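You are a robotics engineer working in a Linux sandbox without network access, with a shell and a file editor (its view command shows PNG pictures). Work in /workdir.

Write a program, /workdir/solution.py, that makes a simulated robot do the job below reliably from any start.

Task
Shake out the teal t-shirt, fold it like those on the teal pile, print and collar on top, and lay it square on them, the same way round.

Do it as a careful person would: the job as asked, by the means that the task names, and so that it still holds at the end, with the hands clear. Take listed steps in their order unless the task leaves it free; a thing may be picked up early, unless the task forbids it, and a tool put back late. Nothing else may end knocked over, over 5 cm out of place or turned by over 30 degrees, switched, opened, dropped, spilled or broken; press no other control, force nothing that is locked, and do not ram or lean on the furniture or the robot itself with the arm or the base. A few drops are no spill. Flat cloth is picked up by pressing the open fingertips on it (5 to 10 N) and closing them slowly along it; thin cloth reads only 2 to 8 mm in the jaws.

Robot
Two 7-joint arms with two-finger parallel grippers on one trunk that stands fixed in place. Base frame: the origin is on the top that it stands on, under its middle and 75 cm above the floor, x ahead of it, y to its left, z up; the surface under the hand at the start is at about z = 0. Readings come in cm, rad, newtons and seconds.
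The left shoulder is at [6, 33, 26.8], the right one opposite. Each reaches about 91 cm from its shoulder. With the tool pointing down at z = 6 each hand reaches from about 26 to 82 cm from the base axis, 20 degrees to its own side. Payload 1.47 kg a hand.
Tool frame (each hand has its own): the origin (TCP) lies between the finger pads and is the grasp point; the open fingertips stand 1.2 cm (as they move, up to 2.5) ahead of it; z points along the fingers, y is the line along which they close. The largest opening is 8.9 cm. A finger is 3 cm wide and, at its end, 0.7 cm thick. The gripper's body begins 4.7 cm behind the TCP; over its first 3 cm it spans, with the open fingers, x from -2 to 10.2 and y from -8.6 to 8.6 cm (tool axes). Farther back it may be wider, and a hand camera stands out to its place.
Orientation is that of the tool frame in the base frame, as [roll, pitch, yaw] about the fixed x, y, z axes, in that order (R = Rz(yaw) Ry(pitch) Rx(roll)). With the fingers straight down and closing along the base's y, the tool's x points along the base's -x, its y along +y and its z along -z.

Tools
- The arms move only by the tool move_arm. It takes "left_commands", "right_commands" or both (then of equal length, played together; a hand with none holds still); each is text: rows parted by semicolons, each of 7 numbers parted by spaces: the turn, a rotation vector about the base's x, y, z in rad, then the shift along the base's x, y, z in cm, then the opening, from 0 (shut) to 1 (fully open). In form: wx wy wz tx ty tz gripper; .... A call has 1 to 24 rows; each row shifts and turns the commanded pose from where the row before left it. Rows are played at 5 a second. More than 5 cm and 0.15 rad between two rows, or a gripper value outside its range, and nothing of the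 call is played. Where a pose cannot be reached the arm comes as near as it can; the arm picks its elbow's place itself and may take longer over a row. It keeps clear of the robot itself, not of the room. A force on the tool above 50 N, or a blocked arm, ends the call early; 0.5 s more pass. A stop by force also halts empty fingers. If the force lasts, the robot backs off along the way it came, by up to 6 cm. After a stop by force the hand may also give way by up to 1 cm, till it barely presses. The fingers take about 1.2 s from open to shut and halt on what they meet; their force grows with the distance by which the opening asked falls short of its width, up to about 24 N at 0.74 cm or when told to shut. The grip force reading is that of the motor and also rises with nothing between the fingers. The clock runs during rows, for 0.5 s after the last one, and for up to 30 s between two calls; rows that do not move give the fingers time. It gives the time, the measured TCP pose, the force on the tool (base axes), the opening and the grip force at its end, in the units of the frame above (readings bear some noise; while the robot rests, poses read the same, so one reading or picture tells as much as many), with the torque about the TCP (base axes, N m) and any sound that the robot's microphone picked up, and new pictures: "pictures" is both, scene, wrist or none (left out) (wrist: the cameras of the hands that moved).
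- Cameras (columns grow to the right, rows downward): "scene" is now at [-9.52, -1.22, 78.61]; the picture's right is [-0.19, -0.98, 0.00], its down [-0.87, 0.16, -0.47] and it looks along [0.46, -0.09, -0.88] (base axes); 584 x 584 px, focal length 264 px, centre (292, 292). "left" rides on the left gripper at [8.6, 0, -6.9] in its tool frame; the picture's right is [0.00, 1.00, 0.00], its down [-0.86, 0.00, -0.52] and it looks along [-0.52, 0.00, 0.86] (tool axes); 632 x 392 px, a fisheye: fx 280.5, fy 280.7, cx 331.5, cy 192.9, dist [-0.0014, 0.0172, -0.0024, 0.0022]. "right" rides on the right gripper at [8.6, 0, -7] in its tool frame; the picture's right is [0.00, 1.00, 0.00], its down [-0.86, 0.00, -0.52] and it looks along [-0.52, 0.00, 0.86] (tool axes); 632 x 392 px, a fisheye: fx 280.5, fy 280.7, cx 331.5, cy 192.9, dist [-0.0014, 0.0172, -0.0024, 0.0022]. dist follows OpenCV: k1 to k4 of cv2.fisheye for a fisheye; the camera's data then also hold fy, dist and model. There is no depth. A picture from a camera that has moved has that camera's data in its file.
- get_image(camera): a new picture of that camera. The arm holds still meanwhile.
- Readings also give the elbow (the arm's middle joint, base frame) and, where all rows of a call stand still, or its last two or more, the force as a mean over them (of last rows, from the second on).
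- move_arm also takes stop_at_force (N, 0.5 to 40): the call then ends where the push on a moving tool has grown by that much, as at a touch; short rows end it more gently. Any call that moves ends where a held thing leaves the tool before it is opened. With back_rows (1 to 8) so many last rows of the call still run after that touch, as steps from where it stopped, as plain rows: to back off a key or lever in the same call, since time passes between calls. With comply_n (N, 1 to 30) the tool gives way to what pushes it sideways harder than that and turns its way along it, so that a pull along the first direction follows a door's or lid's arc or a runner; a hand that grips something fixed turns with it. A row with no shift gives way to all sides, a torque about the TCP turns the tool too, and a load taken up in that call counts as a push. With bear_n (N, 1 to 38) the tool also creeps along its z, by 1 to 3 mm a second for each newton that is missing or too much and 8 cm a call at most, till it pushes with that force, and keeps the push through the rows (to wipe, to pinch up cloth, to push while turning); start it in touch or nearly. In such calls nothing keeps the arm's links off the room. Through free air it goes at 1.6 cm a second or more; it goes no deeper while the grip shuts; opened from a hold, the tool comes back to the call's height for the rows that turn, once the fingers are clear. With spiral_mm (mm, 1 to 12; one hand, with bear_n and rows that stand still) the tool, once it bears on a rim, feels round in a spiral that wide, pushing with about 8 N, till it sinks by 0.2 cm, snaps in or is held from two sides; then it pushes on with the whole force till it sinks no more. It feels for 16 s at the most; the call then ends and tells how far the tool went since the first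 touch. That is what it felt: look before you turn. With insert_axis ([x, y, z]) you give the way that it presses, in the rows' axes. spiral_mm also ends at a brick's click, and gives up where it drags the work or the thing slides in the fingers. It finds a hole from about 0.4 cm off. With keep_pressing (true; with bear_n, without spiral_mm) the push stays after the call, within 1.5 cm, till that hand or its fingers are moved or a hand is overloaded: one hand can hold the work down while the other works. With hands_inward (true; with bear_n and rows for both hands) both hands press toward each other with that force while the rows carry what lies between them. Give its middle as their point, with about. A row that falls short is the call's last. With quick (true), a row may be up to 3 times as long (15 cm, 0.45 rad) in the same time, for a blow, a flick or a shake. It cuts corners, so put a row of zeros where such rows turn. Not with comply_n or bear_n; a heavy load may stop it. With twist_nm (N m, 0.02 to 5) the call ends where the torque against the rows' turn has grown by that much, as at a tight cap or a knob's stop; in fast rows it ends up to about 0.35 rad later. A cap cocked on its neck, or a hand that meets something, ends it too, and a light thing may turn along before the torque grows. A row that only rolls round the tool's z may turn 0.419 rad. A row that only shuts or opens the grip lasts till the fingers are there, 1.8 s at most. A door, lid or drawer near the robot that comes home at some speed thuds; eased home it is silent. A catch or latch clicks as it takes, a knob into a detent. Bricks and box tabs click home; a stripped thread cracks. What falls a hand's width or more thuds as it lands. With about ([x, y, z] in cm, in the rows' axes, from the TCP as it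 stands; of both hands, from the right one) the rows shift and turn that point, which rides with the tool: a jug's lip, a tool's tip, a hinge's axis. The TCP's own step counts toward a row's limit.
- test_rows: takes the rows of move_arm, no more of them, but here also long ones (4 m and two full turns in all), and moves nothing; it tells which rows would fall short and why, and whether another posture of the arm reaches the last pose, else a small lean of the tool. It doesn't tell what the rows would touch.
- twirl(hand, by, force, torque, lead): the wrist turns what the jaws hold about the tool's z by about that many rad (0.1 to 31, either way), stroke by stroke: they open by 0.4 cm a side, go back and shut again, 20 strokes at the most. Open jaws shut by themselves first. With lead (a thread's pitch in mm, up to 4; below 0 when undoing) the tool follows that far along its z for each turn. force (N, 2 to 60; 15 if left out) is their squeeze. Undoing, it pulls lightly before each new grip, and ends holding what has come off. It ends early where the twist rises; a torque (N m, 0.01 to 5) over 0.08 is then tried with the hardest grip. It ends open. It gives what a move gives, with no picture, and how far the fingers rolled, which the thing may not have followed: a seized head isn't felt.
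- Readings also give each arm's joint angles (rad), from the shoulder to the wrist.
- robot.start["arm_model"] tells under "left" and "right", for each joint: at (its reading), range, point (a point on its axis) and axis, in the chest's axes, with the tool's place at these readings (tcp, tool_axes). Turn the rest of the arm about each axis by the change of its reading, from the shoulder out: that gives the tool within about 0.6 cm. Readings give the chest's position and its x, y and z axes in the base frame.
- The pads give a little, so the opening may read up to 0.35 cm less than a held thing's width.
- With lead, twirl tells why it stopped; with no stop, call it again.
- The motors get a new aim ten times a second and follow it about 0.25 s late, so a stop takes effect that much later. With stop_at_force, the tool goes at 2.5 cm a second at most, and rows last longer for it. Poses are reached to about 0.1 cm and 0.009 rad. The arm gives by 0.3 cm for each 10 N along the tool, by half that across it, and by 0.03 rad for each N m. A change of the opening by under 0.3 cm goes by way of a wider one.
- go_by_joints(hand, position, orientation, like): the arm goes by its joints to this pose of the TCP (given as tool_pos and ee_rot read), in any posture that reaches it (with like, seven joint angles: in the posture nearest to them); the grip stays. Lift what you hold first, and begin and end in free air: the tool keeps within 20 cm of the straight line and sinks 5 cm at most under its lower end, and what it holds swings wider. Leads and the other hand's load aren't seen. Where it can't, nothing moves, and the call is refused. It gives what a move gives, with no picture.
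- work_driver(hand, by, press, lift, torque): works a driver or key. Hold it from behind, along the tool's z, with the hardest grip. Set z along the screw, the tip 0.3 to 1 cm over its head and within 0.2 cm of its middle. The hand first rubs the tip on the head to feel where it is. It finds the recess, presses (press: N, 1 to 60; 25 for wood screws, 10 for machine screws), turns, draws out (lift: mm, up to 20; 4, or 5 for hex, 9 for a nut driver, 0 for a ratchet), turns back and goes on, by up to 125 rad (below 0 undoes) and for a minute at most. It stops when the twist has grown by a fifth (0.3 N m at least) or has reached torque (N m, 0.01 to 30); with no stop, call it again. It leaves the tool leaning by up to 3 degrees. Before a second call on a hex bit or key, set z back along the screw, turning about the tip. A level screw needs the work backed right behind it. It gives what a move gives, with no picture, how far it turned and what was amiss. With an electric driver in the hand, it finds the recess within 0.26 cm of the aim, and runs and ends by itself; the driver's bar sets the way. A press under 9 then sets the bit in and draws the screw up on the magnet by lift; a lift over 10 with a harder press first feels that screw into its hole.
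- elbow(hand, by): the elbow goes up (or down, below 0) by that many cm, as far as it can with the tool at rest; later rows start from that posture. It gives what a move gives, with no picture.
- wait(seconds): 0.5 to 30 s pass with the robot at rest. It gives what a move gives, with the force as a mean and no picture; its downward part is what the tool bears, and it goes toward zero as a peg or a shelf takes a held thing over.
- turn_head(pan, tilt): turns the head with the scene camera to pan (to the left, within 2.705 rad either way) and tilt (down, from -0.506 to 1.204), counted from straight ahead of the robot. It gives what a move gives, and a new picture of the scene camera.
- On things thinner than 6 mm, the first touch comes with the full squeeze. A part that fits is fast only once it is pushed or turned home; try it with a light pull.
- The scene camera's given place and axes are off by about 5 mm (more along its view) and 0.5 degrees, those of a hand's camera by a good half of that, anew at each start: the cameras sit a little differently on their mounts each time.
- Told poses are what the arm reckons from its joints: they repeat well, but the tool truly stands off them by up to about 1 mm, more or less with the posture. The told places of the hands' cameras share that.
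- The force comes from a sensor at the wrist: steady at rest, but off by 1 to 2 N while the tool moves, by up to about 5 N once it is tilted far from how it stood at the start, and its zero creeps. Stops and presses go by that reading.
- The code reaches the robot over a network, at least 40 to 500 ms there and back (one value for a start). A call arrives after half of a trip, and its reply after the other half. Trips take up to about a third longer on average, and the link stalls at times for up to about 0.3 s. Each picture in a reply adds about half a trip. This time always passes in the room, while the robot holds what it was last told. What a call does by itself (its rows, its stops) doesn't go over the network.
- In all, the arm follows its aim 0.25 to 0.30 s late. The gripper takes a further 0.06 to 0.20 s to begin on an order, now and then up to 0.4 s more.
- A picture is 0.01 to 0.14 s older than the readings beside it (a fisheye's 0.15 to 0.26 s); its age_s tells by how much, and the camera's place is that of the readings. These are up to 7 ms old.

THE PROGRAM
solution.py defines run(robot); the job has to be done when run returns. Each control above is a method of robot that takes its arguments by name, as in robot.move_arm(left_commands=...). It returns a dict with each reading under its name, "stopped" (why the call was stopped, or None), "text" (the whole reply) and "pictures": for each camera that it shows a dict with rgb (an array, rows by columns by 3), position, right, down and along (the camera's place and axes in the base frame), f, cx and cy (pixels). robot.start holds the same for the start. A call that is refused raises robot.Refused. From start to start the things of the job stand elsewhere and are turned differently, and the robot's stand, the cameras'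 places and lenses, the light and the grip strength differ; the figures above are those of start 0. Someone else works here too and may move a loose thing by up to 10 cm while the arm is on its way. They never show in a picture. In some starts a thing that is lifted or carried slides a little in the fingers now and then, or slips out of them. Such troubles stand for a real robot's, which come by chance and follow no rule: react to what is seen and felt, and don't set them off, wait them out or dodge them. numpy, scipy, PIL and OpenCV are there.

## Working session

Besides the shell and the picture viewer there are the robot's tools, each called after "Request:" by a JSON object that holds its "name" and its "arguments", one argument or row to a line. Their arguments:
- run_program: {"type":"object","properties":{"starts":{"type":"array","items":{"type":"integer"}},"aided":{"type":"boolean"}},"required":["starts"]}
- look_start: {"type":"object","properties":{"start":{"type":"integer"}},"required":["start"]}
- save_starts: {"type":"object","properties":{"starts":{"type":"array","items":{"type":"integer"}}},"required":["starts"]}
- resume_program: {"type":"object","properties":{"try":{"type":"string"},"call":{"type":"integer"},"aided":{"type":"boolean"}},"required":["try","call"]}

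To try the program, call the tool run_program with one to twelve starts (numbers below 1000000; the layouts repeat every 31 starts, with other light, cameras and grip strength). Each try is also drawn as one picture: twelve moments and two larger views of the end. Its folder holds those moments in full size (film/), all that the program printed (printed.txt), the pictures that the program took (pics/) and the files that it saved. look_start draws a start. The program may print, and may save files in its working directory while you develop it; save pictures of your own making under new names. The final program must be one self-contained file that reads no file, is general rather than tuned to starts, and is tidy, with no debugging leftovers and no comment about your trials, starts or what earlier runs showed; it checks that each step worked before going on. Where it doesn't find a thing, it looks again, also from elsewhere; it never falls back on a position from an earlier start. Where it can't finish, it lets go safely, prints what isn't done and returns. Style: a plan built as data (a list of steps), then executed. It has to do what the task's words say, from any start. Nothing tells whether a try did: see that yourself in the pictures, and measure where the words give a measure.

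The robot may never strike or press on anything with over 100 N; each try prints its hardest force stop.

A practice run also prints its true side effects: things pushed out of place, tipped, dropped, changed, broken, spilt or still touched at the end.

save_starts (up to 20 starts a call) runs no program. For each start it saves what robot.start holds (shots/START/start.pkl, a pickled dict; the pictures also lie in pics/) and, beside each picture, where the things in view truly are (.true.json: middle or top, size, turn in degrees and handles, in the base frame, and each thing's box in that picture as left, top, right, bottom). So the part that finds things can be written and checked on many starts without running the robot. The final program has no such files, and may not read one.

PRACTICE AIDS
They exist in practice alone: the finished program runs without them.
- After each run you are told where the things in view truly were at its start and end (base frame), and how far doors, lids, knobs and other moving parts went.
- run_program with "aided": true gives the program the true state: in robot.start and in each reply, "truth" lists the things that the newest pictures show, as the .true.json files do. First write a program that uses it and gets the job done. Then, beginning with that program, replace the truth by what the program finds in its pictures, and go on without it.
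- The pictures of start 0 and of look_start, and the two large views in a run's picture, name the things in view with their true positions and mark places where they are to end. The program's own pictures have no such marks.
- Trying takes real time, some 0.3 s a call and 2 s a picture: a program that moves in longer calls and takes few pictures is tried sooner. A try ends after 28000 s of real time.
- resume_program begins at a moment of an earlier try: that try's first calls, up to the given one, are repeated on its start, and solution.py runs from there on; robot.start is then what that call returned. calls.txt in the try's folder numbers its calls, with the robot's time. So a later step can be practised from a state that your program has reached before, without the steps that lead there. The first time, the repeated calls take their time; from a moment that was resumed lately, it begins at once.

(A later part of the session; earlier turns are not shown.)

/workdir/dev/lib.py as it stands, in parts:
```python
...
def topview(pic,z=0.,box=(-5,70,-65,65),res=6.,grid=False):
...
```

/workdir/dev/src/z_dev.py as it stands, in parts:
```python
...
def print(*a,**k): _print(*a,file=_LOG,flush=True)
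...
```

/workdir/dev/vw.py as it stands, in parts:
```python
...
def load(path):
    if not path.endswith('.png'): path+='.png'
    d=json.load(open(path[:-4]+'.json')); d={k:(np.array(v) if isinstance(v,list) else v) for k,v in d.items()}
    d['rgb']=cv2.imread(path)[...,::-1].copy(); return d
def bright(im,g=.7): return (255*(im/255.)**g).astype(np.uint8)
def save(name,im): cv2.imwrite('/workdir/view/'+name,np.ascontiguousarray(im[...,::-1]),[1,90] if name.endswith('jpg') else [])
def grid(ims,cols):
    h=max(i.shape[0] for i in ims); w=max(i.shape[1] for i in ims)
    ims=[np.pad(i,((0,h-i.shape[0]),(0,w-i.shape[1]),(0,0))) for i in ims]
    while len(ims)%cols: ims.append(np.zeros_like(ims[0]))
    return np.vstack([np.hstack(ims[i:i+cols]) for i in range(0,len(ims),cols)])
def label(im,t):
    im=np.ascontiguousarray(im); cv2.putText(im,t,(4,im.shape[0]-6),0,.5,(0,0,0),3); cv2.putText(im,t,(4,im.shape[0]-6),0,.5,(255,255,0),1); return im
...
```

```bash
cd /workdir; cat > dev/e8.py <<'E'
import sys
from vw import *
run=int(sys.argv[1]); S=[int(a) for a in sys.argv[2:]]
import re
ims=[]
for s in S:
    d=glob.glob(f'/workdir/runs/{run:03d}_start{s}')[0]
    log=open(d+'/log.txt').read()
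    m=re.findall(r'pile \[([\d.]+), ([\d.]+)\]',log)
    if not m: continue
    y=float(m[-1][1])
    fs=sorted(glob.glob(d+'/pics/*_left.png'))
    best=[f for f in fs if abs(load(f)['position'][1]-y)<4 and load(f)['position'][2]>40]
    for f in ([best[0]] if s==S[0] else [])+[best[-1]]:
        p=load(f); im=bright(topview(p,3.9 if f==best[0] else 5.5,box=(14,60,y-19,y+19),res=9.),.6)
        im=np.ascontiguousarray(im)
        if f==best[0]: pass
        cv2.rectangle(im,(int((19-13.25)*9),int((60-54.3)*9)),(int((19+13.25)*9),int((60-20)*9)),(255,0,0),1)
        ims.append(label(im,f'{s} '+(re.findall(r'variant (.*)',log) or [''])[0]))
save('v.jpg',grid(ims,4))
E
cd dev; python3 e8.py 13 0 1 2 3 4 6 7 10 11
```

```text
(no output)
```

View /workdir/view/v.jpg

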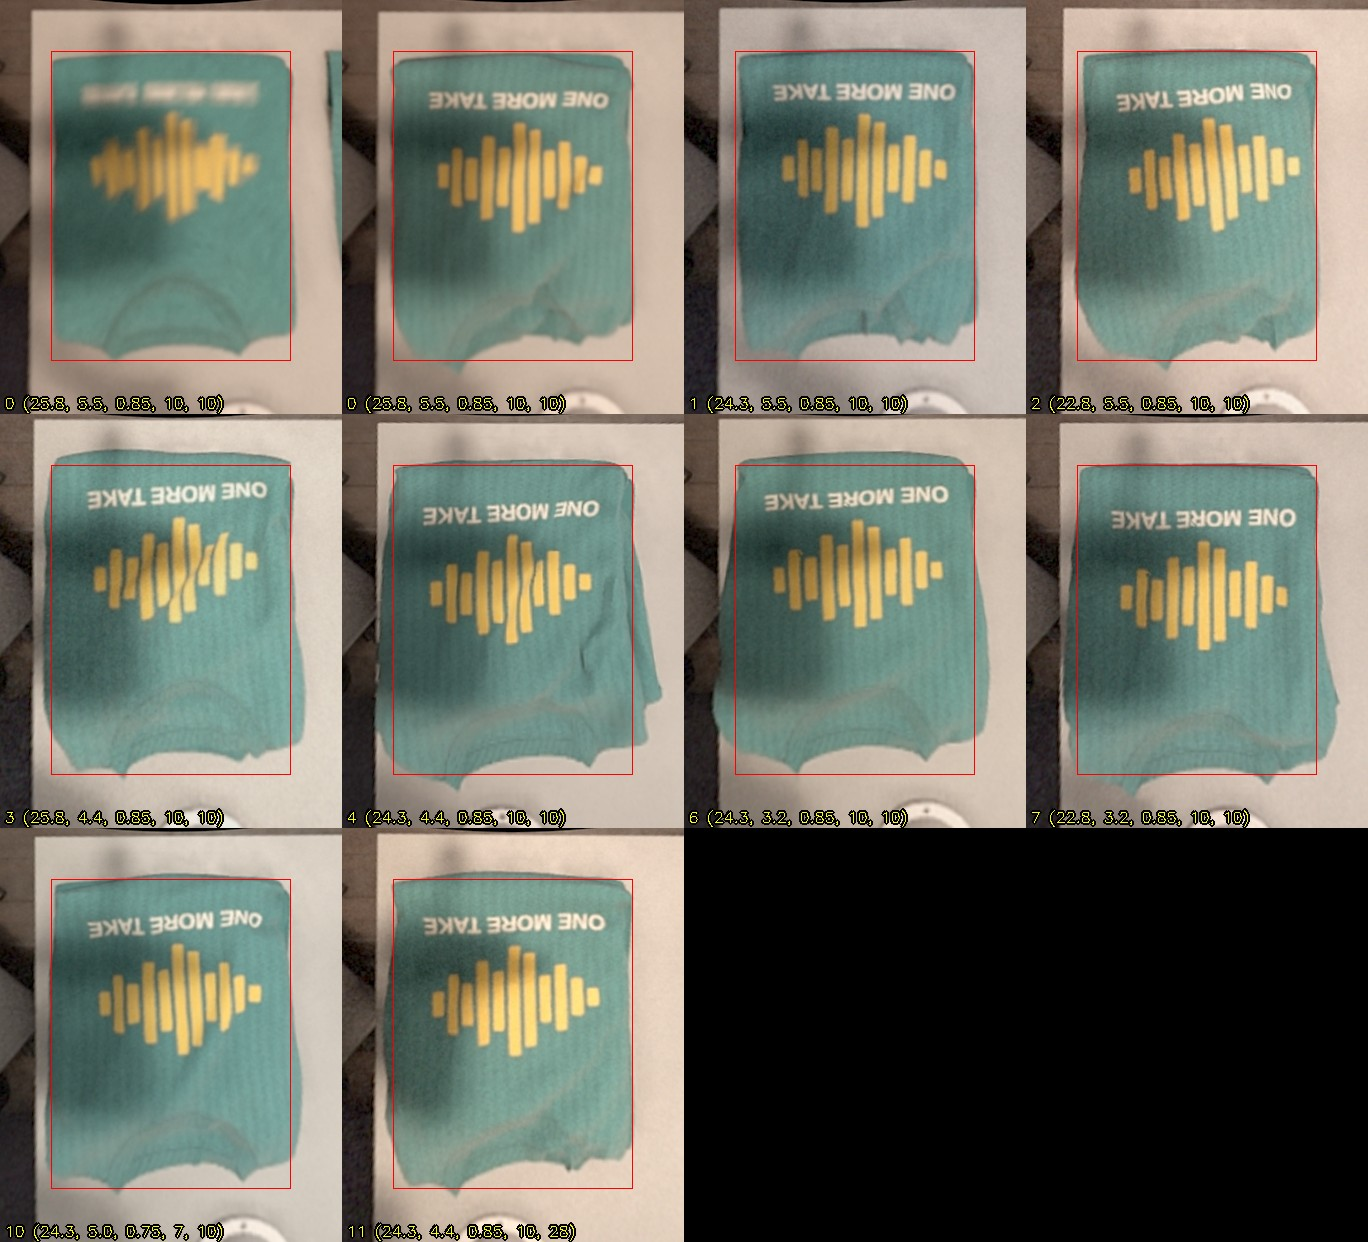

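```bash
cd /workdir/dev; cat > e9.py <<'E'
import sys
from vw import *
run=int(sys.argv[1]); S=[int(a) for a in sys.argv[2:]]
ims=[]
for s in S:
    d=glob.glob(f'/workdir/runs/{run:03d}_start{s}')[0]
    p=load(sorted(glob.glob(d+'/pics/*_right.png'))[-1])
    im=bright(p['rgb'],.6)[::-1,::-1][60:260,120:480]
    ims.append(label(cv2.resize(im,None,fx=1.45,fy=1.45,interpolation=cv2.INTER_CUBIC),str(s)))
save('v.jpg',grid(ims,3))
E
python3 e9.py 13 0 1 2 3 4 6 7 10 11
```

```text
(no output)
```

View /workdir/view/v.jpg

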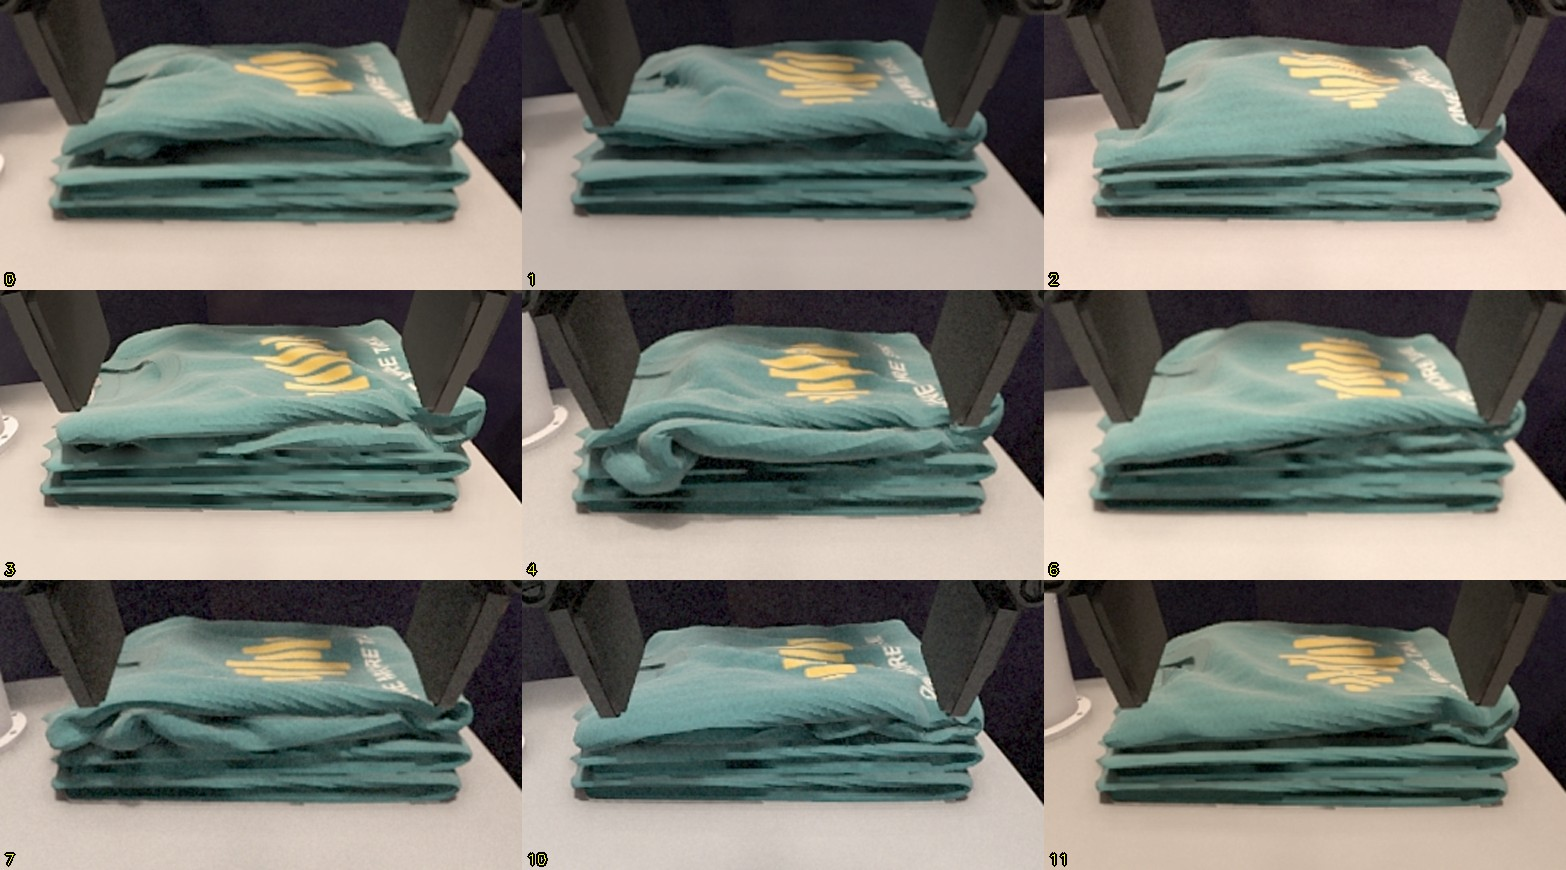

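```bash
cd /workdir/dev; cat > e10.py <<'E'
import sys
from vw import *
run=int(sys.argv[1]); S=[int(a) for a in sys.argv[2:]]
ims=[]
for s in S:
    d=glob.glob(f'/workdir/runs/{run:03d}_start{s}')[0]
    for f in sorted(glob.glob(d+'/pics/*_scene.png'))[2:6]:
        p=load(f)
        im=bright(p['rgb'],.55)[130:400,0:370]
        ims.append(label(cv2.resize(im,None,fx=1.05,fy=1.05,interpolation=cv2.INTER_CUBIC),f'{s} {f[-13:-10]}'))
save('v.jpg',grid(ims,4))
E
python3 e10.py 13 0 1 10 6; grep -A1 -E "^#(9|1[0-9]) " ../runs/013_start5/log.txt | cut -c1-400
```

```text
#9 [14.6/151] take_by_side pinch: l[32.  14.3  2.8] w0.15 F[ 0.3 -0.4  6.3] e[ 9 30 56] q7 -0.9 r[ 48.5 -24.9   2.7] w0.36 F[-0.3 -0.9  7.4] e[ 19 -33  54] q7 1.7 
   truth {"centre": [30.5, -4.6, 2.1], "corners": [[55.2, -21.1, 1.4], [31.2, 17.8, 0.2], [10.1, -2.5, 0.3], [38.5, -30.1, 0.2]], "top_z": 11.5, "own_corners": [[22.3, -2.3, 0.2], [31.1, 17.5, 1.4], [53.1, -14.3, 2.1], [13.1, 1.9, 0.2]], "lies_open": 0.39, "neck": [31.3, -26.3, 0.2]}
#10 [19.6/316] shake_out : l[67.8 18.5 51.7] w0.15 F[-1.7  0.8 -1.1] e[13 31 56] q7 -1.2 r[ 67.7 -39.5  51.6] w0.36 F[ 0.1  0.4 -0.8] e[ 11 -34  56] q7 1.4 
   truth {"centre": [68.2, -16.3, 27.8], "corners": [[71.4, -47.3, 26.5], [69.2, 21.7, 48.2], [69.1, 21.8, 49.6], [68.2, -46.0, 41.6]], "top_z": 51.1, "own_corners": [[64.4, 16.6, 3.0], [69.1, 21.8, 49.6], [71.5, -32.4, 36.7], [63.6, -37.0, -2.8]], "lies_open": 0.15, "neck": [70.2, -44.5, 34.1]}
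#11 [22.1/382] shake_out : l[68.  18.4 40.8] w0.15 F[-2.6  1.1  0.8] e[12 31 56] q7 -1.0 r[ 68.1 -39.6  40.8] w0.36 F[-0.7  0.4  1. ] e[ 11 -34  56] q7 1.3 
   truth {"centre": [70.0, -16.4, 16.9], "corners": [[73.0, -47.0, 15.8], [69.3, 21.7, 37.2], [69.1, 21.7, 38.6], [68.6, -45.9, 30.7]], "top_z": 40.2, "own_corners": [[69.9, 16.5, -8.2], [69.1, 21.7, 38.6], [72.5, -31.9, 26.2], [67.1, -37.0, -14.0]], "lies_open": 0.1, "neck": [70.4, -44.3, 23.0]}
#12 [24.1/437] spread : l[66.6 18.7 22.3] w0.00 F[-0.8  0.3 -6.3] e[19 30 53] q7 -1.2 r[ 66.6 -39.5  22.3] w0.36 F[-0.3 -1.3 -6.5] e[ 18 -34  54] q7 1.4 STOP stopped in row 7 (left hand): the held thing left the tool; the commanded pose is now the measured one
   truth {"centre": [67.0, -48.6, -12.9], "corners": [[73.2, -38.0, 2.0], [66.9, -36.9, 20.6], [58.6, -68.8, -42.3], [73.4, -60.3, -40.1]], "top_z": 21.5, "own_corners": [[58.8, -68.7, -45.0], [72.4, -52.6, -36.6], [71.8, -44.4, 7.1], [63.3, -57.8, -29.2]], "lies_open": 0.11, "neck": [70.6, -47.6, 6.1]}
--
#13 [27.9/552] back_off : l[36.3 18.4  7.6] w0.00 F[ 0.6 -0.5  0.4] e[12 31 56] q7 -1.3 r[ 36.3 -39.6   7.4] w0.36 F[ 1.7 -0.4 -0.3] e[ 11 -34  56] q7 1.4 
   truth {"centre": [57.3, -38.3, -10.7], "corners": [[70.1, -41.4, -34.6], [65.7, -30.6, -30.5], [35.2, -36.6, 3.8], [39.0, -47.0, 0.2]], "top_z": 6.4, "own_corners": [[58.9, -32.6, -46.4], [68.9, -37.9, -29.8], [48.2, -43.1, 0.4], [57.2, -45.1, -24.2]], "lies_open": 0.14, "neck": [46.9, -47.0, 0.2]}
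#14 [29.4/617] back_off : l[36.  18.3  6.9] w4.01 F[ 0.3 -0.6  0.5] e[13 31 56] q7 -1.3 r[ 36.  -39.5   7.1] w3.95 F[ 0.1 -0.3  0. ] e[ 11 -34  56] q7 1.5 
   truth {"centre": [65.3, -38.2, -60.2], "corners": [[81.2, -37.3, -31.6], [50.2, -30.1, -74.8], [47.8, -35.7, -73.8], [67.4, -52.4, -48.1]], "top_z": -28.9, "own_corners": [[48.7, -31.7, -74.8], [63.1, -39.0, -74.9], [74.0, -44.5, -41.6], [53.6, -45.6, -73.5]], "lies_open": 0.15, "neck": [69.2, -48.3, -41.2]}
#15 [30.5/676] back_off : l[36.  18.5 14. ] w4.01 F[ 0.9 -0.4  0.2] e[ 8 32 56] q7 -1.3 r[ 36.  -39.6  14. ] w3.95 F[ 0.2 -0.5  0.1] e[  7 -33  57] q7 1.4 
   truth {"centre": [71.4, -39.6, -72.8], "corners": [[101.4, -44.3, -74.8], [48.9, -30.3, -74.6], [47.5, -35.4, -73.8], [92.8, -51.2, -74.6]], "top_z": -66.8, "own_corners": [[48.6, -31.3, -74.8], [63.1, -39.0, -74.9], [84.5, -45.9, -74.9], [55.1, -46.8, -72.6]], "lies_open": 0.26, "neck": [84.6, -50.5, -74.8]}
#16 survey look scene
#17 [32.0/698] survey turn_head: l[36.  18.5 14. ] w4.01 F[ 0.8 -0.6  0.2] e[ 9 32 56] q7 -1.3 r[ 36.  -39.6  14. ] w3.95 F[ 0.3 -0.2  0. ] e[  7 -33  57] q7 1.4 
   truth {"centre": [71.4, -39.6, -72.8], "corners": [[101.4, -44.3, -74.8], [48.9, -30.3, -74.6], [47.5, -35.4, -73.8], [92.8, -51.2, -74.6]], "top_z": -66.8, "own_corners": [[48.6, -31.3, -74.8], [63.1, -39.0, -74.9], [84.5, -45.9, -74.9], [55.1, -46.8, -72.6]], "lies_open": 0.26, "neck": [84.6, -50.5, -74.8]}
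#18 survey look scene
#19 [34.0/703] survey turn_head: l[36.  18.5 14. ] w4.01 F[ 0.5 -1.  -0.1] e[ 9 32 56] q7 -1.3 r[ 36.  -39.6  14. ] w3.95 F[ 0.2 -0.4 -0.1] e[  7 -33  57] q7 1.4 
   truth {"centre": [71.4, -39.6, -72.8], "corners": [[101.4, -44.3, -74.8], [48.9, -30.3, -74.6], [47.5, -35.4, -73.8], [92.8, -51.2, -74.6]], "top_z": -66.8, "own_corners": [[48.6, -31.3, -74.8], [63.1, -39.0, -74.9], [84.5, -45.9, -74.9], [55.1, -46.8, -72.6]], "lies_open": 0.26, "neck": [84.6, -50.5, -74.8]}
```

View /workdir/view/v.jpg

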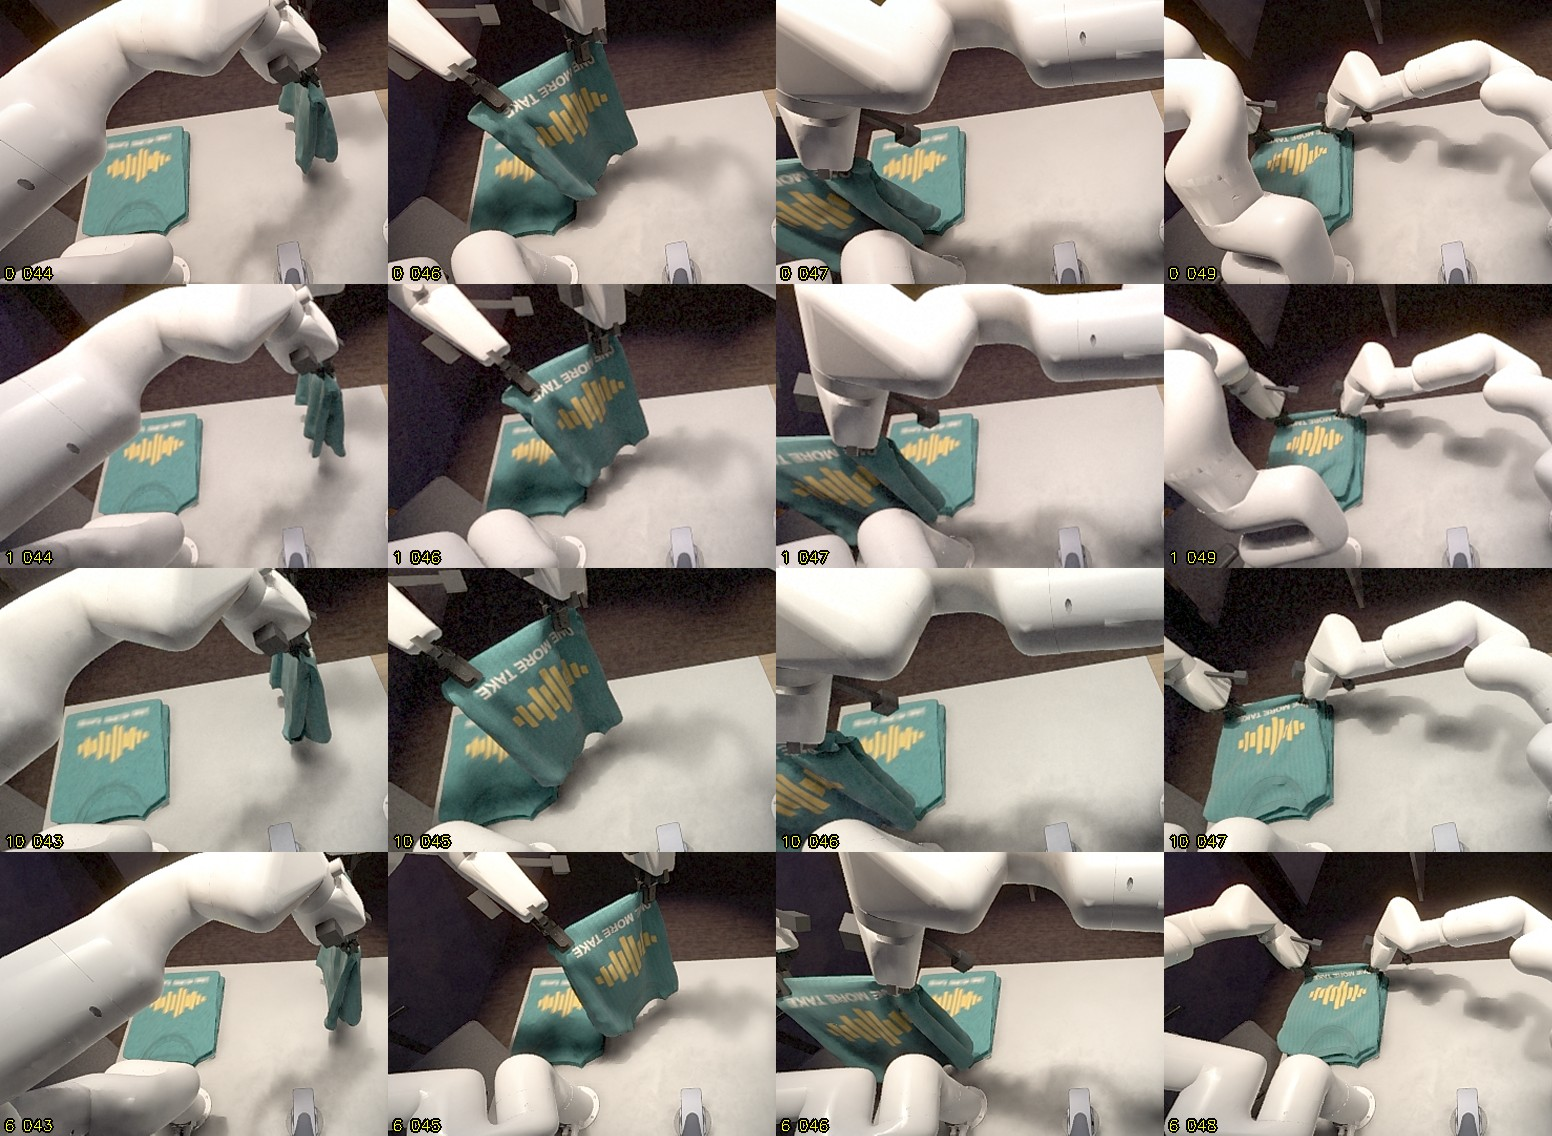

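View /workdir/runs/013_start5/film.png

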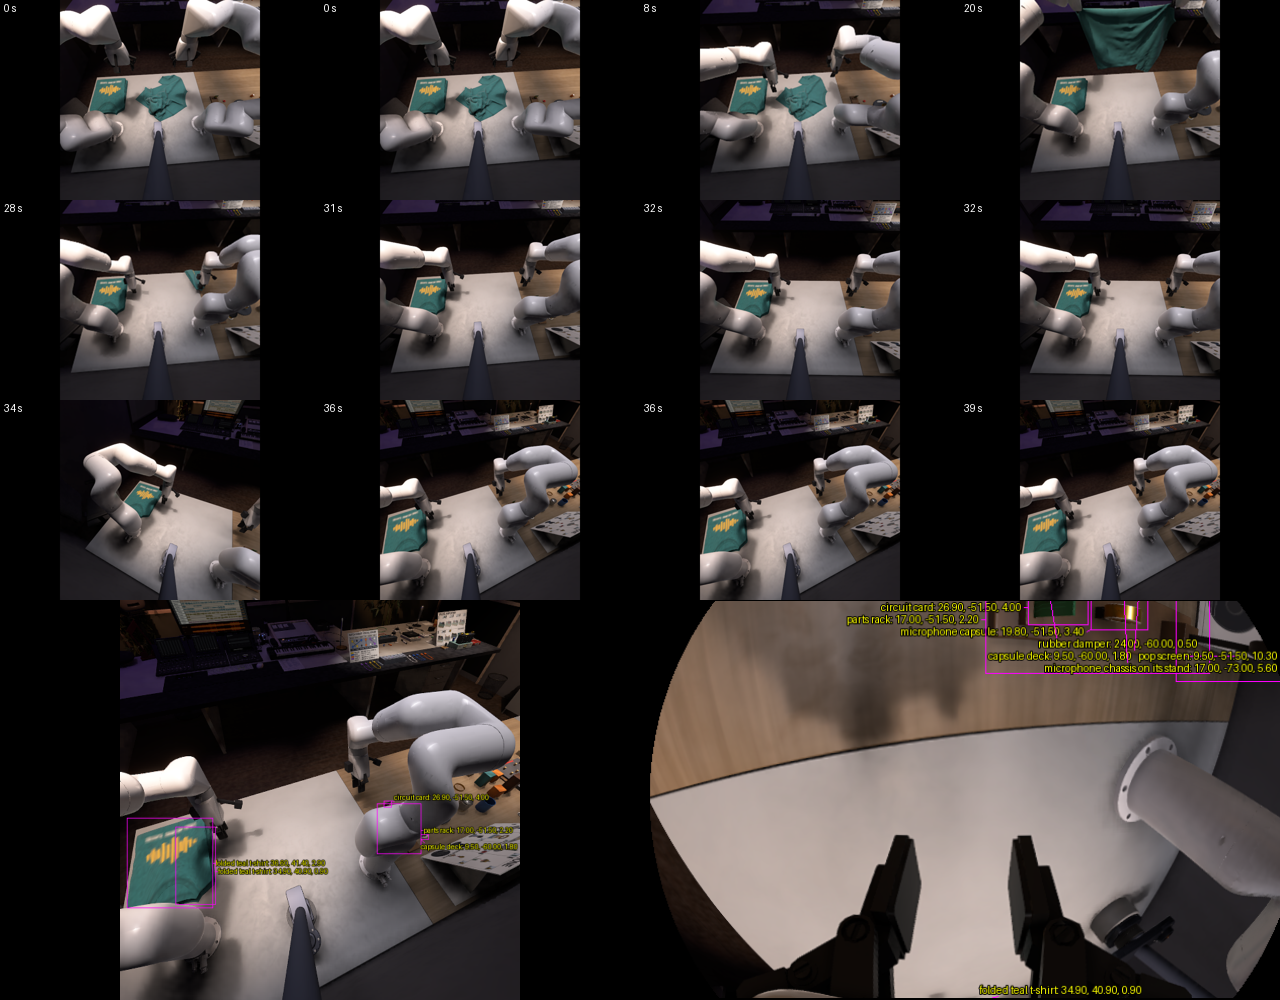

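```bash
cd /workdir; for s in 0 1 3 4 10; do echo == $s; grep -A1 -E "lay_on_pile|inspect (pinch)?:" runs/013_start$s/log.txt | grep truth | python3 -c "
import sys,json
for l in sys.stdin:
    t=json.loads(l[9:]); print(t['top_z'],t['neck'],t['own_corners'],t['lies_open'])" | uniq; done; ls runs | grep start5; for d in runs/01[01]_start5; do grep -E "^#" $d/log.txt | cut -c1-170 | head -24; done; python3 - <<'E'
import json
print(json.dumps(json.load(open('/workdir/shots/0/pics/000_scene.true.json')))[:1500])
E
```

```text
== 0
44.3 [30.5, 16.2, 10.5] [[40.6, 11.8, 10.6], [30.8, 21.1, 10.8], [30.9, 21.3, 18.9], [27.3, 21.8, 22.7]] 0.08
43.0 [13.4, 40.5, 9.9] [[19.0, 34.3, 9.0], [15.3, 44.4, 9.7], [17.1, 44.9, 17.5], [14.3, 46.8, 21.4]] 0.08
43.1 [15.2, 40.6, 9.7] [[20.5, 34.3, 9.0], [17.8, 44.5, 9.4], [18.5, 45.0, 17.4], [15.4, 46.8, 21.3]] 0.08
10.1 [21.5, 40.8, 4.5] [[25.4, 32.0, 4.1], [24.5, 45.2, 4.2], [30.0, 45.1, 5.9], [31.6, 47.7, 7.0]] 0.24
9.3 [21.5, 40.8, 4.5] [[25.4, 32.0, 4.1], [24.5, 45.2, 4.2], [30.0, 45.1, 5.9], [31.5, 47.7, 7.0]] 0.24
9.3 [21.5, 40.8, 4.5] [[25.3, 32.0, 4.1], [24.5, 45.2, 4.2], [30.0, 45.1, 5.9], [31.5, 47.7, 7.0]] 0.26
== 1
44.4 [29.9, 16.0, 11.1] [[37.8, 11.7, 8.8], [33.2, 19.1, 10.9], [33.9, 18.3, 19.6], [27.5, 22.1, 22.8]] 0.07
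43.0 [11.3, 40.9, 10.5] [[17.2, 38.2, 7.4], [17.5, 42.2, 9.3], [18.1, 41.3, 18.0], [15.7, 47.3, 21.0]] 0.07
43.0 [13.1, 40.9, 10.1] [[19.2, 38.0, 7.3], [19.4, 42.3, 9.3], [19.4, 41.3, 17.9], [16.9, 47.3, 20.9]] 0.07
9.9 [22.6, 41.5, 4.1] [[22.0, 36.7, 4.1], [26.0, 42.6, 4.3], [31.8, 42.3, 6.1], [31.8, 48.0, 5.8]] 0.22
9.1 [22.6, 41.5, 4.1] [[22.0, 36.7, 4.1], [26.0, 42.6, 4.2], [31.7, 42.3, 6.1], [31.7, 48.0, 5.7]] 0.24
9.1 [22.6, 41.5, 4.1] [[22.0, 36.8, 4.1], [26.0, 42.6, 4.2], [31.7, 42.3, 6.1], [31.7, 48.0, 5.7]] 0.24
== 3
43.0 [14.8, 34.4, 10.3] [[20.2, 31.4, 8.0], [17.4, 40.8, 9.2], [18.1, 37.1, 18.7], [15.4, 42.5, 21.1]] 0.07
10.1 [22.4, 34.9, 4.1] [[23.1, 31.5, 4.1], [26.5, 41.5, 5.2], [33.2, 37.6, 4.4], [32.4, 42.7, 6.8]] 0.24
9.2 [22.4, 34.9, 4.1] [[23.1, 31.5, 4.1], [26.4, 41.4, 5.1], [33.2, 37.6, 4.4], [32.3, 42.7, 6.9]] 0.25
8.7 [22.4, 34.9, 4.1] [[23.1, 31.5, 4.1], [26.5, 41.4, 5.1], [33.2, 37.6, 4.4], [32.3, 42.7, 6.8]] 0.26
8.8 [22.4, 34.9, 4.1] [[23.1, 31.5, 4.1], [26.5, 41.4, 5.1], [33.2, 37.6, 4.4], [32.3, 42.7, 6.9]] 0.26
8.7 [22.4, 34.9, 4.1] [[23.1, 31.5, 4.1], [26.5, 41.4, 5.1], [33.2, 37.6, 4.4], [32.3, 42.7, 6.8]] 0.26
8.0 [22.4, 34.9, 4.1] [[23.1, 31.5, 4.1], [26.5, 41.4, 5.1], [33.2, 37.6, 4.4], [32.3, 42.7, 6.8]] 0.27
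8.0 [22.4, 34.9, 4.1] [[23.1, 31.6, 4.1], [26.5, 41.5, 5.1], [33.2, 37.6, 4.4], [32.3, 42.7, 6.8]] 0.27
8.0 [22.4, 34.9, 4.1] [[23.1, 31.6, 4.1], [26.5, 41.4, 5.1], [33.2, 37.6, 4.4], [32.3, 42.7, 6.9]] 0.27
8.0 [22.4, 34.9, 4.1] [[23.1, 31.5, 4.1], [26.5, 41.4, 5.1], [33.2, 37.6, 4.4], [32.3, 42.7, 6.9]] 0.27
== 4
42.8 [17.0, 30.8, 8.7] [[21.2, 19.2, 9.1], [19.9, 37.2, 10.4], [18.5, 31.3, 16.2], [16.2, 37.1, 19.6]] 0.07
42.8 [17.4, 30.9, 8.7] [[21.2, 19.3, 9.2], [20.1, 37.3, 10.4], [18.7, 31.3, 16.3], [16.4, 37.1, 19.7]] 0.07
9.9 [21.0, 30.9, 4.1] [[25.6, 18.7, 4.1], [26.5, 37.2, 4.4], [29.7, 31.3, 5.4], [30.8, 37.3, 7.7]] 0.27
9.3 [21.0, 30.9, 4.1] [[25.6, 18.7, 4.1], [26.5, 37.2, 4.3], [29.7, 31.3, 5.4], [30.7, 37.3, 7.7]] 0.27
8.3 [21.0, 30.9, 4.1] [[25.6, 18.7, 4.1], [26.5, 37.2, 4.3], [29.7, 31.3, 5.4], [30.7, 37.3, 7.7]] 0.29
8.2 [21.0, 30.9, 4.1] [[25.6, 18.7, 4.1], [26.5, 37.2, 4.3], [29.7, 31.3, 5.4], [30.7, 37.3, 7.7]] 0.29
8.2 [21.0, 30.9, 4.1] [[25.6, 18.7, 4.1], [26.5, 37.2, 4.4], [29.7, 31.3, 5.4], [30.7, 37.3, 7.7]] 0.29
8.2 [21.0, 30.9, 4.1] [[25.6, 18.7, 4.1], [26.5, 37.2, 4.3], [29.7, 31.3, 5.4], [30.7, 37.3, 7.7]] 0.29
== 10
44.1 [31.2, 17.0, 10.3] [[38.6, 14.7, 9.4], [30.5, 22.9, 11.1], [33.5, 17.9, 17.4], [27.4, 20.7, 21.3]] 0.08
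42.9 [13.3, 40.0, 9.7] [[17.8, 35.5, 8.3], [16.5, 44.8, 9.8], [16.6, 40.1, 16.3], [14.4, 45.2, 20.2]] 0.08
9.8 [21.3, 40.7, 4.1] [[22.8, 35.0, 4.4], [25.0, 45.9, 4.3], [29.2, 40.9, 5.3], [30.5, 45.1, 6.3]] 0.25
8.9 [21.3, 40.7, 4.1] [[22.8, 35.0, 4.4], [25.0, 45.9, 4.3], [29.2, 41.0, 5.3], [30.4, 45.2, 6.3]] 0.26
8.3 [21.3, 40.7, 4.1] [[22.8, 35.0, 4.4], [25.0, 45.9, 4.3], [29.2, 41.0, 5.3], [30.4, 45.2, 6.3]] 0.27
011_start5
013_start5
{"time_s": 0.0, "things": [{"name": "teal t-shirt", "centre": [28.2, -5.0, 2.1], "corners": [[52.7, -23.7, 0.5], [31.6, 18.3, 0.2], [8.4, -0.9, 0.2], [32.3, -30.9, 0.2]], "top_z": 11.7, "own_corners": [[20.6, -2.0, 0.2], [31.6, 18.3, 0.2], [49.4, -16.7, 1.8], [11.9, 2.9, 0.3]], "lies_open": 0.4, "neck": [25.8, -26.5, 0.2], "box": [208, 235, 353, 362]}, {"name": "folded teal t-shirt", "centre": [36.6, 41.4, 2.9], "size": [28.6, 37.2, 2.0], "yaw": 91.0, "tilt": 0, "foot_top_z": [2.0, 3.9], "box": [78, 250, 177, 354]}, {"name": "folded teal t-shirt", "centre": [34.9, 40.9, 0.9], "size": [28.6, 37.2, 2.0], "yaw": 89.0, "tilt": 0, "foot_top_z": [-0.4, 2.2], "box": [119, 255, 181, 357]}]}
```

```bash
cd /workdir; cat dev/src/a_base.py dev/src/b_find.py
```

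```text
"""Shake out the teal t-shirt, fold it and lay it on the teal pile.

The shirt is never turned over. It is shaken out by one side and spread print up, then lifted by its
far fold line and laid down to and fro, which folds both sides under. The strip is lifted across its
middle, which halves it, and is laid on the pile collar first. Lengths are in cm, angles in degrees.
"""
import math
from typing import Callable, NamedTuple

import cv2
import numpy as np
from scipy.ndimage import gaussian_filter1d
from scipy.spatial.transform import Rotation

HANDS = ("left", "right")
SHOULDERS = {"left": np.array([6.0, 33.0]), "right": np.array([6.0, -33.0])}


class Trouble(Exception):
    """A step did not work; the message tells what was seen or felt."""


# ---------------------------------------------------------------- plane geometry

def unit(v):
    return np.asarray(v, float) / np.linalg.norm(v)


def perp(v):
    return np.array([-v[1], v[0]])


def heading(v):
    return math.degrees(math.atan2(v[1], v[0]))


def way(angle):
    return np.array([math.cos(math.radians(angle)), math.sin(math.radians(angle))])


def nearest_angle(angle, to, period=180):
    return to + (angle - to + period / 2) % period - period / 2


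def distance(a, b):
    return np.linalg.norm(np.subtract(a, b), axis=-1)


def fit_line(points):
    """A point and the direction of the line through most of the points."""
    for _ in range(4):
        middle = points.mean(0)
        along = np.linalg.svd(points - middle, full_matrices=False)[2][0]
        miss = np.abs((points - middle) @ perp(along))
        points = points[miss <= max(0.25, 2 * np.median(miss))]
    return points.mean(0), along


# ---------------------------------------------------------------- pictures

MAP_FRONT, MAP_LEFT, MAP_SCALE = 66, 66, 6
MAP_SHAPE = (66 * MAP_SCALE, 132 * MAP_SCALE)
SPACING = 0.25      # between the points of an outline
CLOTH_Z = 0.4       # height at which the edge of cloth on the table is seen
TEAL = 0.06         # least excess of green over red in the cloth's colour


def to_table(cells):
    return np.array([MAP_FRONT, MAP_LEFT]) - (np.asarray(cells, float)[..., ::-1] + 0.5) / MAP_SCALE


def to_cells(points):
    return ((np.array([MAP_FRONT, MAP_LEFT]) - points) * MAP_SCALE - 0.5)[..., ::-1]


def project(picture, points):
    offset = points - np.asarray(picture["position"])
    x, y, z = (offset @ np.asarray(picture[axis]) for axis in ("right", "down", "along"))
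    if picture.get("model") == "fisheye":
        radius = np.hypot(x, y) + 1e-9
        angle = np.arctan2(radius, z)
        scale = angle * np.polyval([*picture["dist"][::-1], 1], angle ** 2) / radius
    else:
        scale = 1 / np.maximum(z, 1e-3)
    return (picture["cx"] + picture["f"] * x * scale,
            picture["cy"] + picture.get("fy", picture["f"]) * y * scale)


def top_view(picture, z):
    """The picture redrawn as a map of the level plane at height z."""
    cells = np.indices(MAP_SHAPE)[::-1].transpose(1, 2, 0)
    columns, rows = project(picture, np.dstack([to_table(cells), np.full(MAP_SHAPE, z)]))
    view = cv2.remap(picture["rgb"], columns.astype(np.float32), rows.astype(np.float32), cv2.INTER_CUBIC)
    return cv2.GaussianBlur(view.astype(np.float32), (0, 0), 0.8)


def excess(view, more, less):
    return (view[..., more] - view[..., less]) / (view[..., more] + view[..., less] + 12)


def square(size):
    return np.ones((round(size * MAP_SCALE) | 1,) * 2, np.uint8)


def filled(polygon):
    return cv2.fillPoly(np.zeros(MAP_SHAPE, np.uint8), [np.round(to_cells(polygon)).astype(np.int32)], 1)


def teal_mask(view):
    return cv2.morphologyEx((excess(view, 1, 0) > TEAL).astype(np.uint8), cv2.MORPH_OPEN, square(0.5))


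def outlines(mask, least_area=150):
    """Evenly spaced, anticlockwise outlines of the mask's patches, the largest first."""
    found = []
    contours = cv2.findContours(mask, cv2.RETR_EXTERNAL, cv2.CHAIN_APPROX_NONE)[0]
    for contour in sorted(contours, key=cv2.contourArea, reverse=True):
        if cv2.contourArea(contour) < least_area * MAP_SCALE ** 2:
            break
        points = gaussian_filter1d(to_table(contour[:, 0]), 1.2, axis=0, mode="wrap")
        if cv2.contourArea(points.astype(np.float32), oriented=True) < 0:
            points = points[::-1]
        points = np.vstack([points, points[:1]])
        run_length = np.r_[0, np.cumsum(distance(points[1:], points[:-1]))]
        even = np.arange(0, run_length[-1], SPACING)
        found.append(np.stack([np.interp(even, run_length, points[:, k]) for k in (0, 1)], 1))
    return found


def normals(outline):
    along = np.roll(outline, -6, 0) - np.roll(outline, 6, 0)
    return np.stack([along[:, 1], -along[:, 0]], 1) / (np.linalg.norm(along, axis=1, keepdims=True) + 1e-9)


def sharp_turns(outline, span, least):
    """Indices where the outline, seen over span points to each side, has a peak of convex turning."""
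    before, after = outline - np.roll(outline, span, 0), np.roll(outline, -span, 0) - outline
    turn = np.degrees(np.arctan2(before[:, 0] * after[:, 1] - before[:, 1] * after[:, 0], (before * after).sum(1)))
    peak = np.max([np.roll(turn, k) for k in range(2 - span, span - 1)], 0)
    return np.flatnonzero((turn > least) & (turn == peak))


def print_points(view, outline):
    """Points of the yellow print inside the outline; none if it does not show."""
    hull = cv2.convexHull(outline.astype(np.float32))[:, 0]
    inside = cv2.erode(filled(hull), square(3)) > 0
    cloth = np.median(view[inside & (excess(view, 1, 0) > TEAL)], axis=0)
    yellow = inside & (view[..., 0] > 1.6 * cloth[0]) & (view[..., 1] > cloth[1]) & (excess(view, 1, 2) > 0.2)
    count, labels, sizes, _ = cv2.connectedComponentsWithStats(cv2.dilate(yellow.astype(np.uint8), square(1.1)))
    if count < 2 or sizes[1:, cv2.CC_STAT_AREA].max() < 25 * MAP_SCALE ** 2:
        return np.zeros((0, 2))
    return to_table(np.argwhere(yellow & (labels == 1 + np.argmax(sizes[1:, cv2.CC_STAT_AREA])))[:, ::-1])


# ---------------------------------------------------------------- the pile

FOLDED_WIDTH, FOLDED_LENGTH, PILE_TOP = 26.6, 34.4, 3.9


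class Pile(NamedTuple):
    fold: np.ndarray    # middle of the edge opposite the collar
    along: np.ndarray   # direction from the collar to that edge

    @property
    def middle(self):
        return self.fold - self.along * FOLDED_LENGTH / 2

    def corners(self, margin=0.0):
        along, across = self.along * (FOLDED_LENGTH / 2 + margin), perp(self.along) * (FOLDED_WIDTH / 2 + margin)
        return self.middle + np.array([along + across, across - along, -along - across, along - across])

    def hides(self, picture):
        """The part of the table's map that the pile covers in this picture."""
        camera, corners = np.asarray(picture["position"]), self.corners(2.0)
        top = camera[:2] + (corners - camera[:2]) * camera[2] / (camera[2] - PILE_TOP)
        return filled(cv2.convexHull(np.vstack([corners, top]).astype(np.float32))[:, 0])


def spot_pile(picture):
    """Where the pile roughly is: a teal rectangle of a folded shirt's size with the print on it."""
    view = top_view(picture, PILE_TOP)
    teal = cv2.morphologyEx(teal_mask(view), cv2.MORPH_CLOSE, square(2.5)).astype(np.float32)
    yellow = teal * (excess(view, 0, 2) > 0.2)

    def mean(layer, width, length):
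        return cv2.blur(layer, (round(width * MAP_SCALE), round(length * MAP_SCALE)), borderType=cv2.BORDER_CONSTANT)

    inside, with_rim = mean(teal, FOLDED_WIDTH, FOLDED_LENGTH), mean(teal, FOLDED_WIDTH + 8, FOLDED_LENGTH + 8)
    score = 2 * inside - 1.4 * with_rim + mean(yellow, 20, 24)
    cell = np.unravel_index(np.argmax(score), MAP_SHAPE)
    if inside[cell] < 0.6:
        raise Trouble("no teal pile in view")
    return Pile(to_table(cell[::-1]) + (FOLDED_LENGTH / 2, 0), np.array([1.0, 0.0]))


def measure_pile(picture):
    """The pile's exact place and turn, from a picture taken above it."""
    rough = spot_pile(picture)
    edge = np.vstack(outlines(teal_mask(top_view(picture, PILE_TOP)) & filled(rough.corners(5.0)), 50))
    facing, (s, t) = normals(edge), (edge - rough.fold).T
    front = edge[(facing[:, 0] > 0.9) & (np.abs(s) < 4) & (np.abs(t) < FOLDED_WIDTH / 2 - 2)]
    if len(front) * SPACING < 12:
        raise Trouble("the pile's folded edge does not show")
    point, across = fit_line(front)
    directions, middles = [-perp(across * np.sign(across[1]))], []
    for side in (-1, 1):
        flank = edge[(side * facing[:, 1] > 0.9) & (np.abs(s + 14) < 11) & (np.abs(side * t - FOLDED_WIDTH / 2) < 4)]
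        if len(flank) * SPACING > 10:
            on_flank, along = fit_line(flank)
            directions.append(along * np.sign(along[0]))
            middles.append(on_flank - side * perp(directions[-1]) * FOLDED_WIDTH / 2)
    if not middles:
        raise Trouble("the pile's sides do not show")
    middle, along = np.mean(middles, 0), unit(np.sum(directions, 0))
    return Pile(middle + along * ((point - middle) @ along), along)


# ---------------------------------------------------------------- the shirt

NECK_WIDTH, NECK_DIP, SEAM_SLOPE, SHIRT_LENGTH = 14.8, 1.7, 22, 68


class Neck(NamedTuple):
    outline: np.ndarray
    tips: dict          # index of a collar tip in the outline, by the way (-1, 1) in which its seam runs on

    @property
    def middle(self):
        return self.outline[list(self.tips.values())].mean(0)

    def shoulder(self, side, along, inside):
        """A point so far along the shoulder seam and so far inside it, and the seam's direction there."""
        def seam(length):
            return self.outline[(self.tips[side] + side * round(length / SPACING)) % len(self.outline)]
        direction = unit(seam(along + 1) - seam(max(along - 5, 1)))
        return seam(along) + side * perp(direction) * inside, direction


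def shirt_outline(picture, pile):
    found = outlines(teal_mask(top_view(picture, CLOTH_Z)) & (1 - pile.hides(picture)))
    if not found:
        raise Trouble("no teal t-shirt in view")
    return found[0]


def find_neck(outline):
    """The shallow hollow between two tips from which the shoulder seams slope away."""
    count, tips, found = len(outline), sharp_turns(outline, 8, 22), []
    for first, second in ((i, j) for i in tips for j in tips if 11 <= (j - i) % count * SPACING <= 19.5):
        hollow = outline[(first + np.arange((second - first) % count + 1)) % count] - outline[first]
        width, across = np.linalg.norm(hollow[-1]), unit(hollow[-1])
        wanted = NECK_DIP * (1 - np.abs(2 * hollow @ across / width - 1) ** 2.5)
        misfit = ((width - NECK_WIDTH) / 1.5) ** 2 + np.mean((hollow @ perp(across) - wanted) ** 2) / 0.25
        for tip, side in ((first, -1), (second, 1)):
            seam = outline[(tip + side * np.arange(4, 28)) % count] - outline[tip]
            slope = np.degrees(np.arctan2(seam @ perp(across), side * seam @ across))
            misfit += min(np.mean((slope - SEAM_SLOPE) ** 2) / 15 ** 2, 4)
        found.append((misfit, first, second))
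    if not found or min(found)[0] > 10:
        raise Trouble("the collar does not show")
    return Neck(outline, {-1: min(found)[1], 1: min(found)[2]})


def square_corners(outline):
    """Right-angled corners with straight sides, each with the direction that leads into the cloth."""
    found = []
    for index in sharp_turns(outline, 10, 45):
        sides, bend = [], 0
        for side in (-1, 1):
            points = outline[(index + side * np.arange(4, 28)) % len(outline)]
            middle, along = fit_line(points)
            sides.append(along * np.sign(along @ (middle - outline[index])))
            bend = max(bend, np.abs((points - middle) @ perp(along)).max())
        if abs(sides[0] @ sides[1]) < 0.3 and bend < 0.6:
            found.append((outline[index], unit(sides[0] + sides[1])))
    return found


def still_there(picture, outline, spot):
    """Whether the stretch of the outline near the spot is the cloth's edge in this picture, too."""
    view = top_view(picture, CLOTH_Z)
    near = distance(outline, spot) < 9
    cells = [np.round(to_cells(outline[near] + side * 1.3 * normals(outline)[near])).astype(int) for side in (-1, 1)]
    inner, outer = (view[tuple(np.clip(c[:, ::-1], 0, np.subtract(MAP_SHAPE, 1)).T)] for c in cells)
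    cloth_outside = excess(outer, 1, 0) > TEAL
    table_inside = (excess(inner, 1, 0) < TEAL / 2) & (inner.sum(1) > 0.6 * np.percentile(outer.sum(1), 80))
    return np.mean(cloth_outside | table_inside) < 0.3


class Strip(NamedTuple):
    """The shirt with both sides folded under."""
    outline: np.ndarray
    collar: np.ndarray      # between the collar's tips
    along: np.ndarray       # from the collar to the hem
    length: float

    def edges(self, station):
        """The points of the far and of the near edge so far below the collar."""
        s, t = (self.outline - self.collar) @ self.along, (self.outline - self.collar) @ perp(self.along)
        level, base = t[np.abs(s - station) < 1.5], self.collar + self.along * station
        if not (level < 0).any() or not (level > 0).any():
            raise Trouble("the shirt is not one straight strip")
        return tuple(base + perp(self.along) * np.median(level[side * level > 0]) for side in (-1, 1))


def find_strip(outline):
    middle, along = outline.mean(0), np.linalg.svd(outline - outline.mean(0), full_matrices=False)[2][0]
    along = along * np.sign(along[1])
    for _ in range(2):
        s, t = (outline - middle) @ along, (outline - middle) @ perp(along)
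        stations = np.arange(s.min() + 8, s.max() - 4, 2.0)
        centres = [(level.min() + level.max()) / 2 for level in (t[np.abs(s - station) < 1] for station in stations)]
        slope, offset = np.polyfit(stations, centres, 1)
        middle, along = middle + perp(along) * offset, unit(along + perp(along) * slope)
    s, t = (outline - middle) @ along, (outline - middle) @ perp(along)
    collar = np.mean([outline[side * t > 3][np.argmin(s[side * t > 3])] for side in (-1, 1)], 0)
    hem = np.median(s[s > s.max() - 3])
    return Strip(outline, collar, along, hem - (collar - middle) @ along)
```

Request:
{"name": "save_starts", "arguments": {
  "starts": [31,32,64,96,1000]
}}

```text
shots/31: start.pkl, pics/000_scene.true.json, pics/000_right.true.json, pics/000_left.true.json
shots/32: start.pkl, pics/000_scene.true.json, pics/000_right.true.json, pics/000_left.true.json
shots/64: start.pkl, pics/000_scene.true.json, pics/000_right.true.json, pics/000_left.true.json
shots/96: start.pkl, pics/000_scene.true.json, pics/000_right.true.json, pics/000_left.true.json
shots/1000: start.pkl, pics/000_scene.true.json, pics/000_right.true.json, pics/000_left.true.json
```

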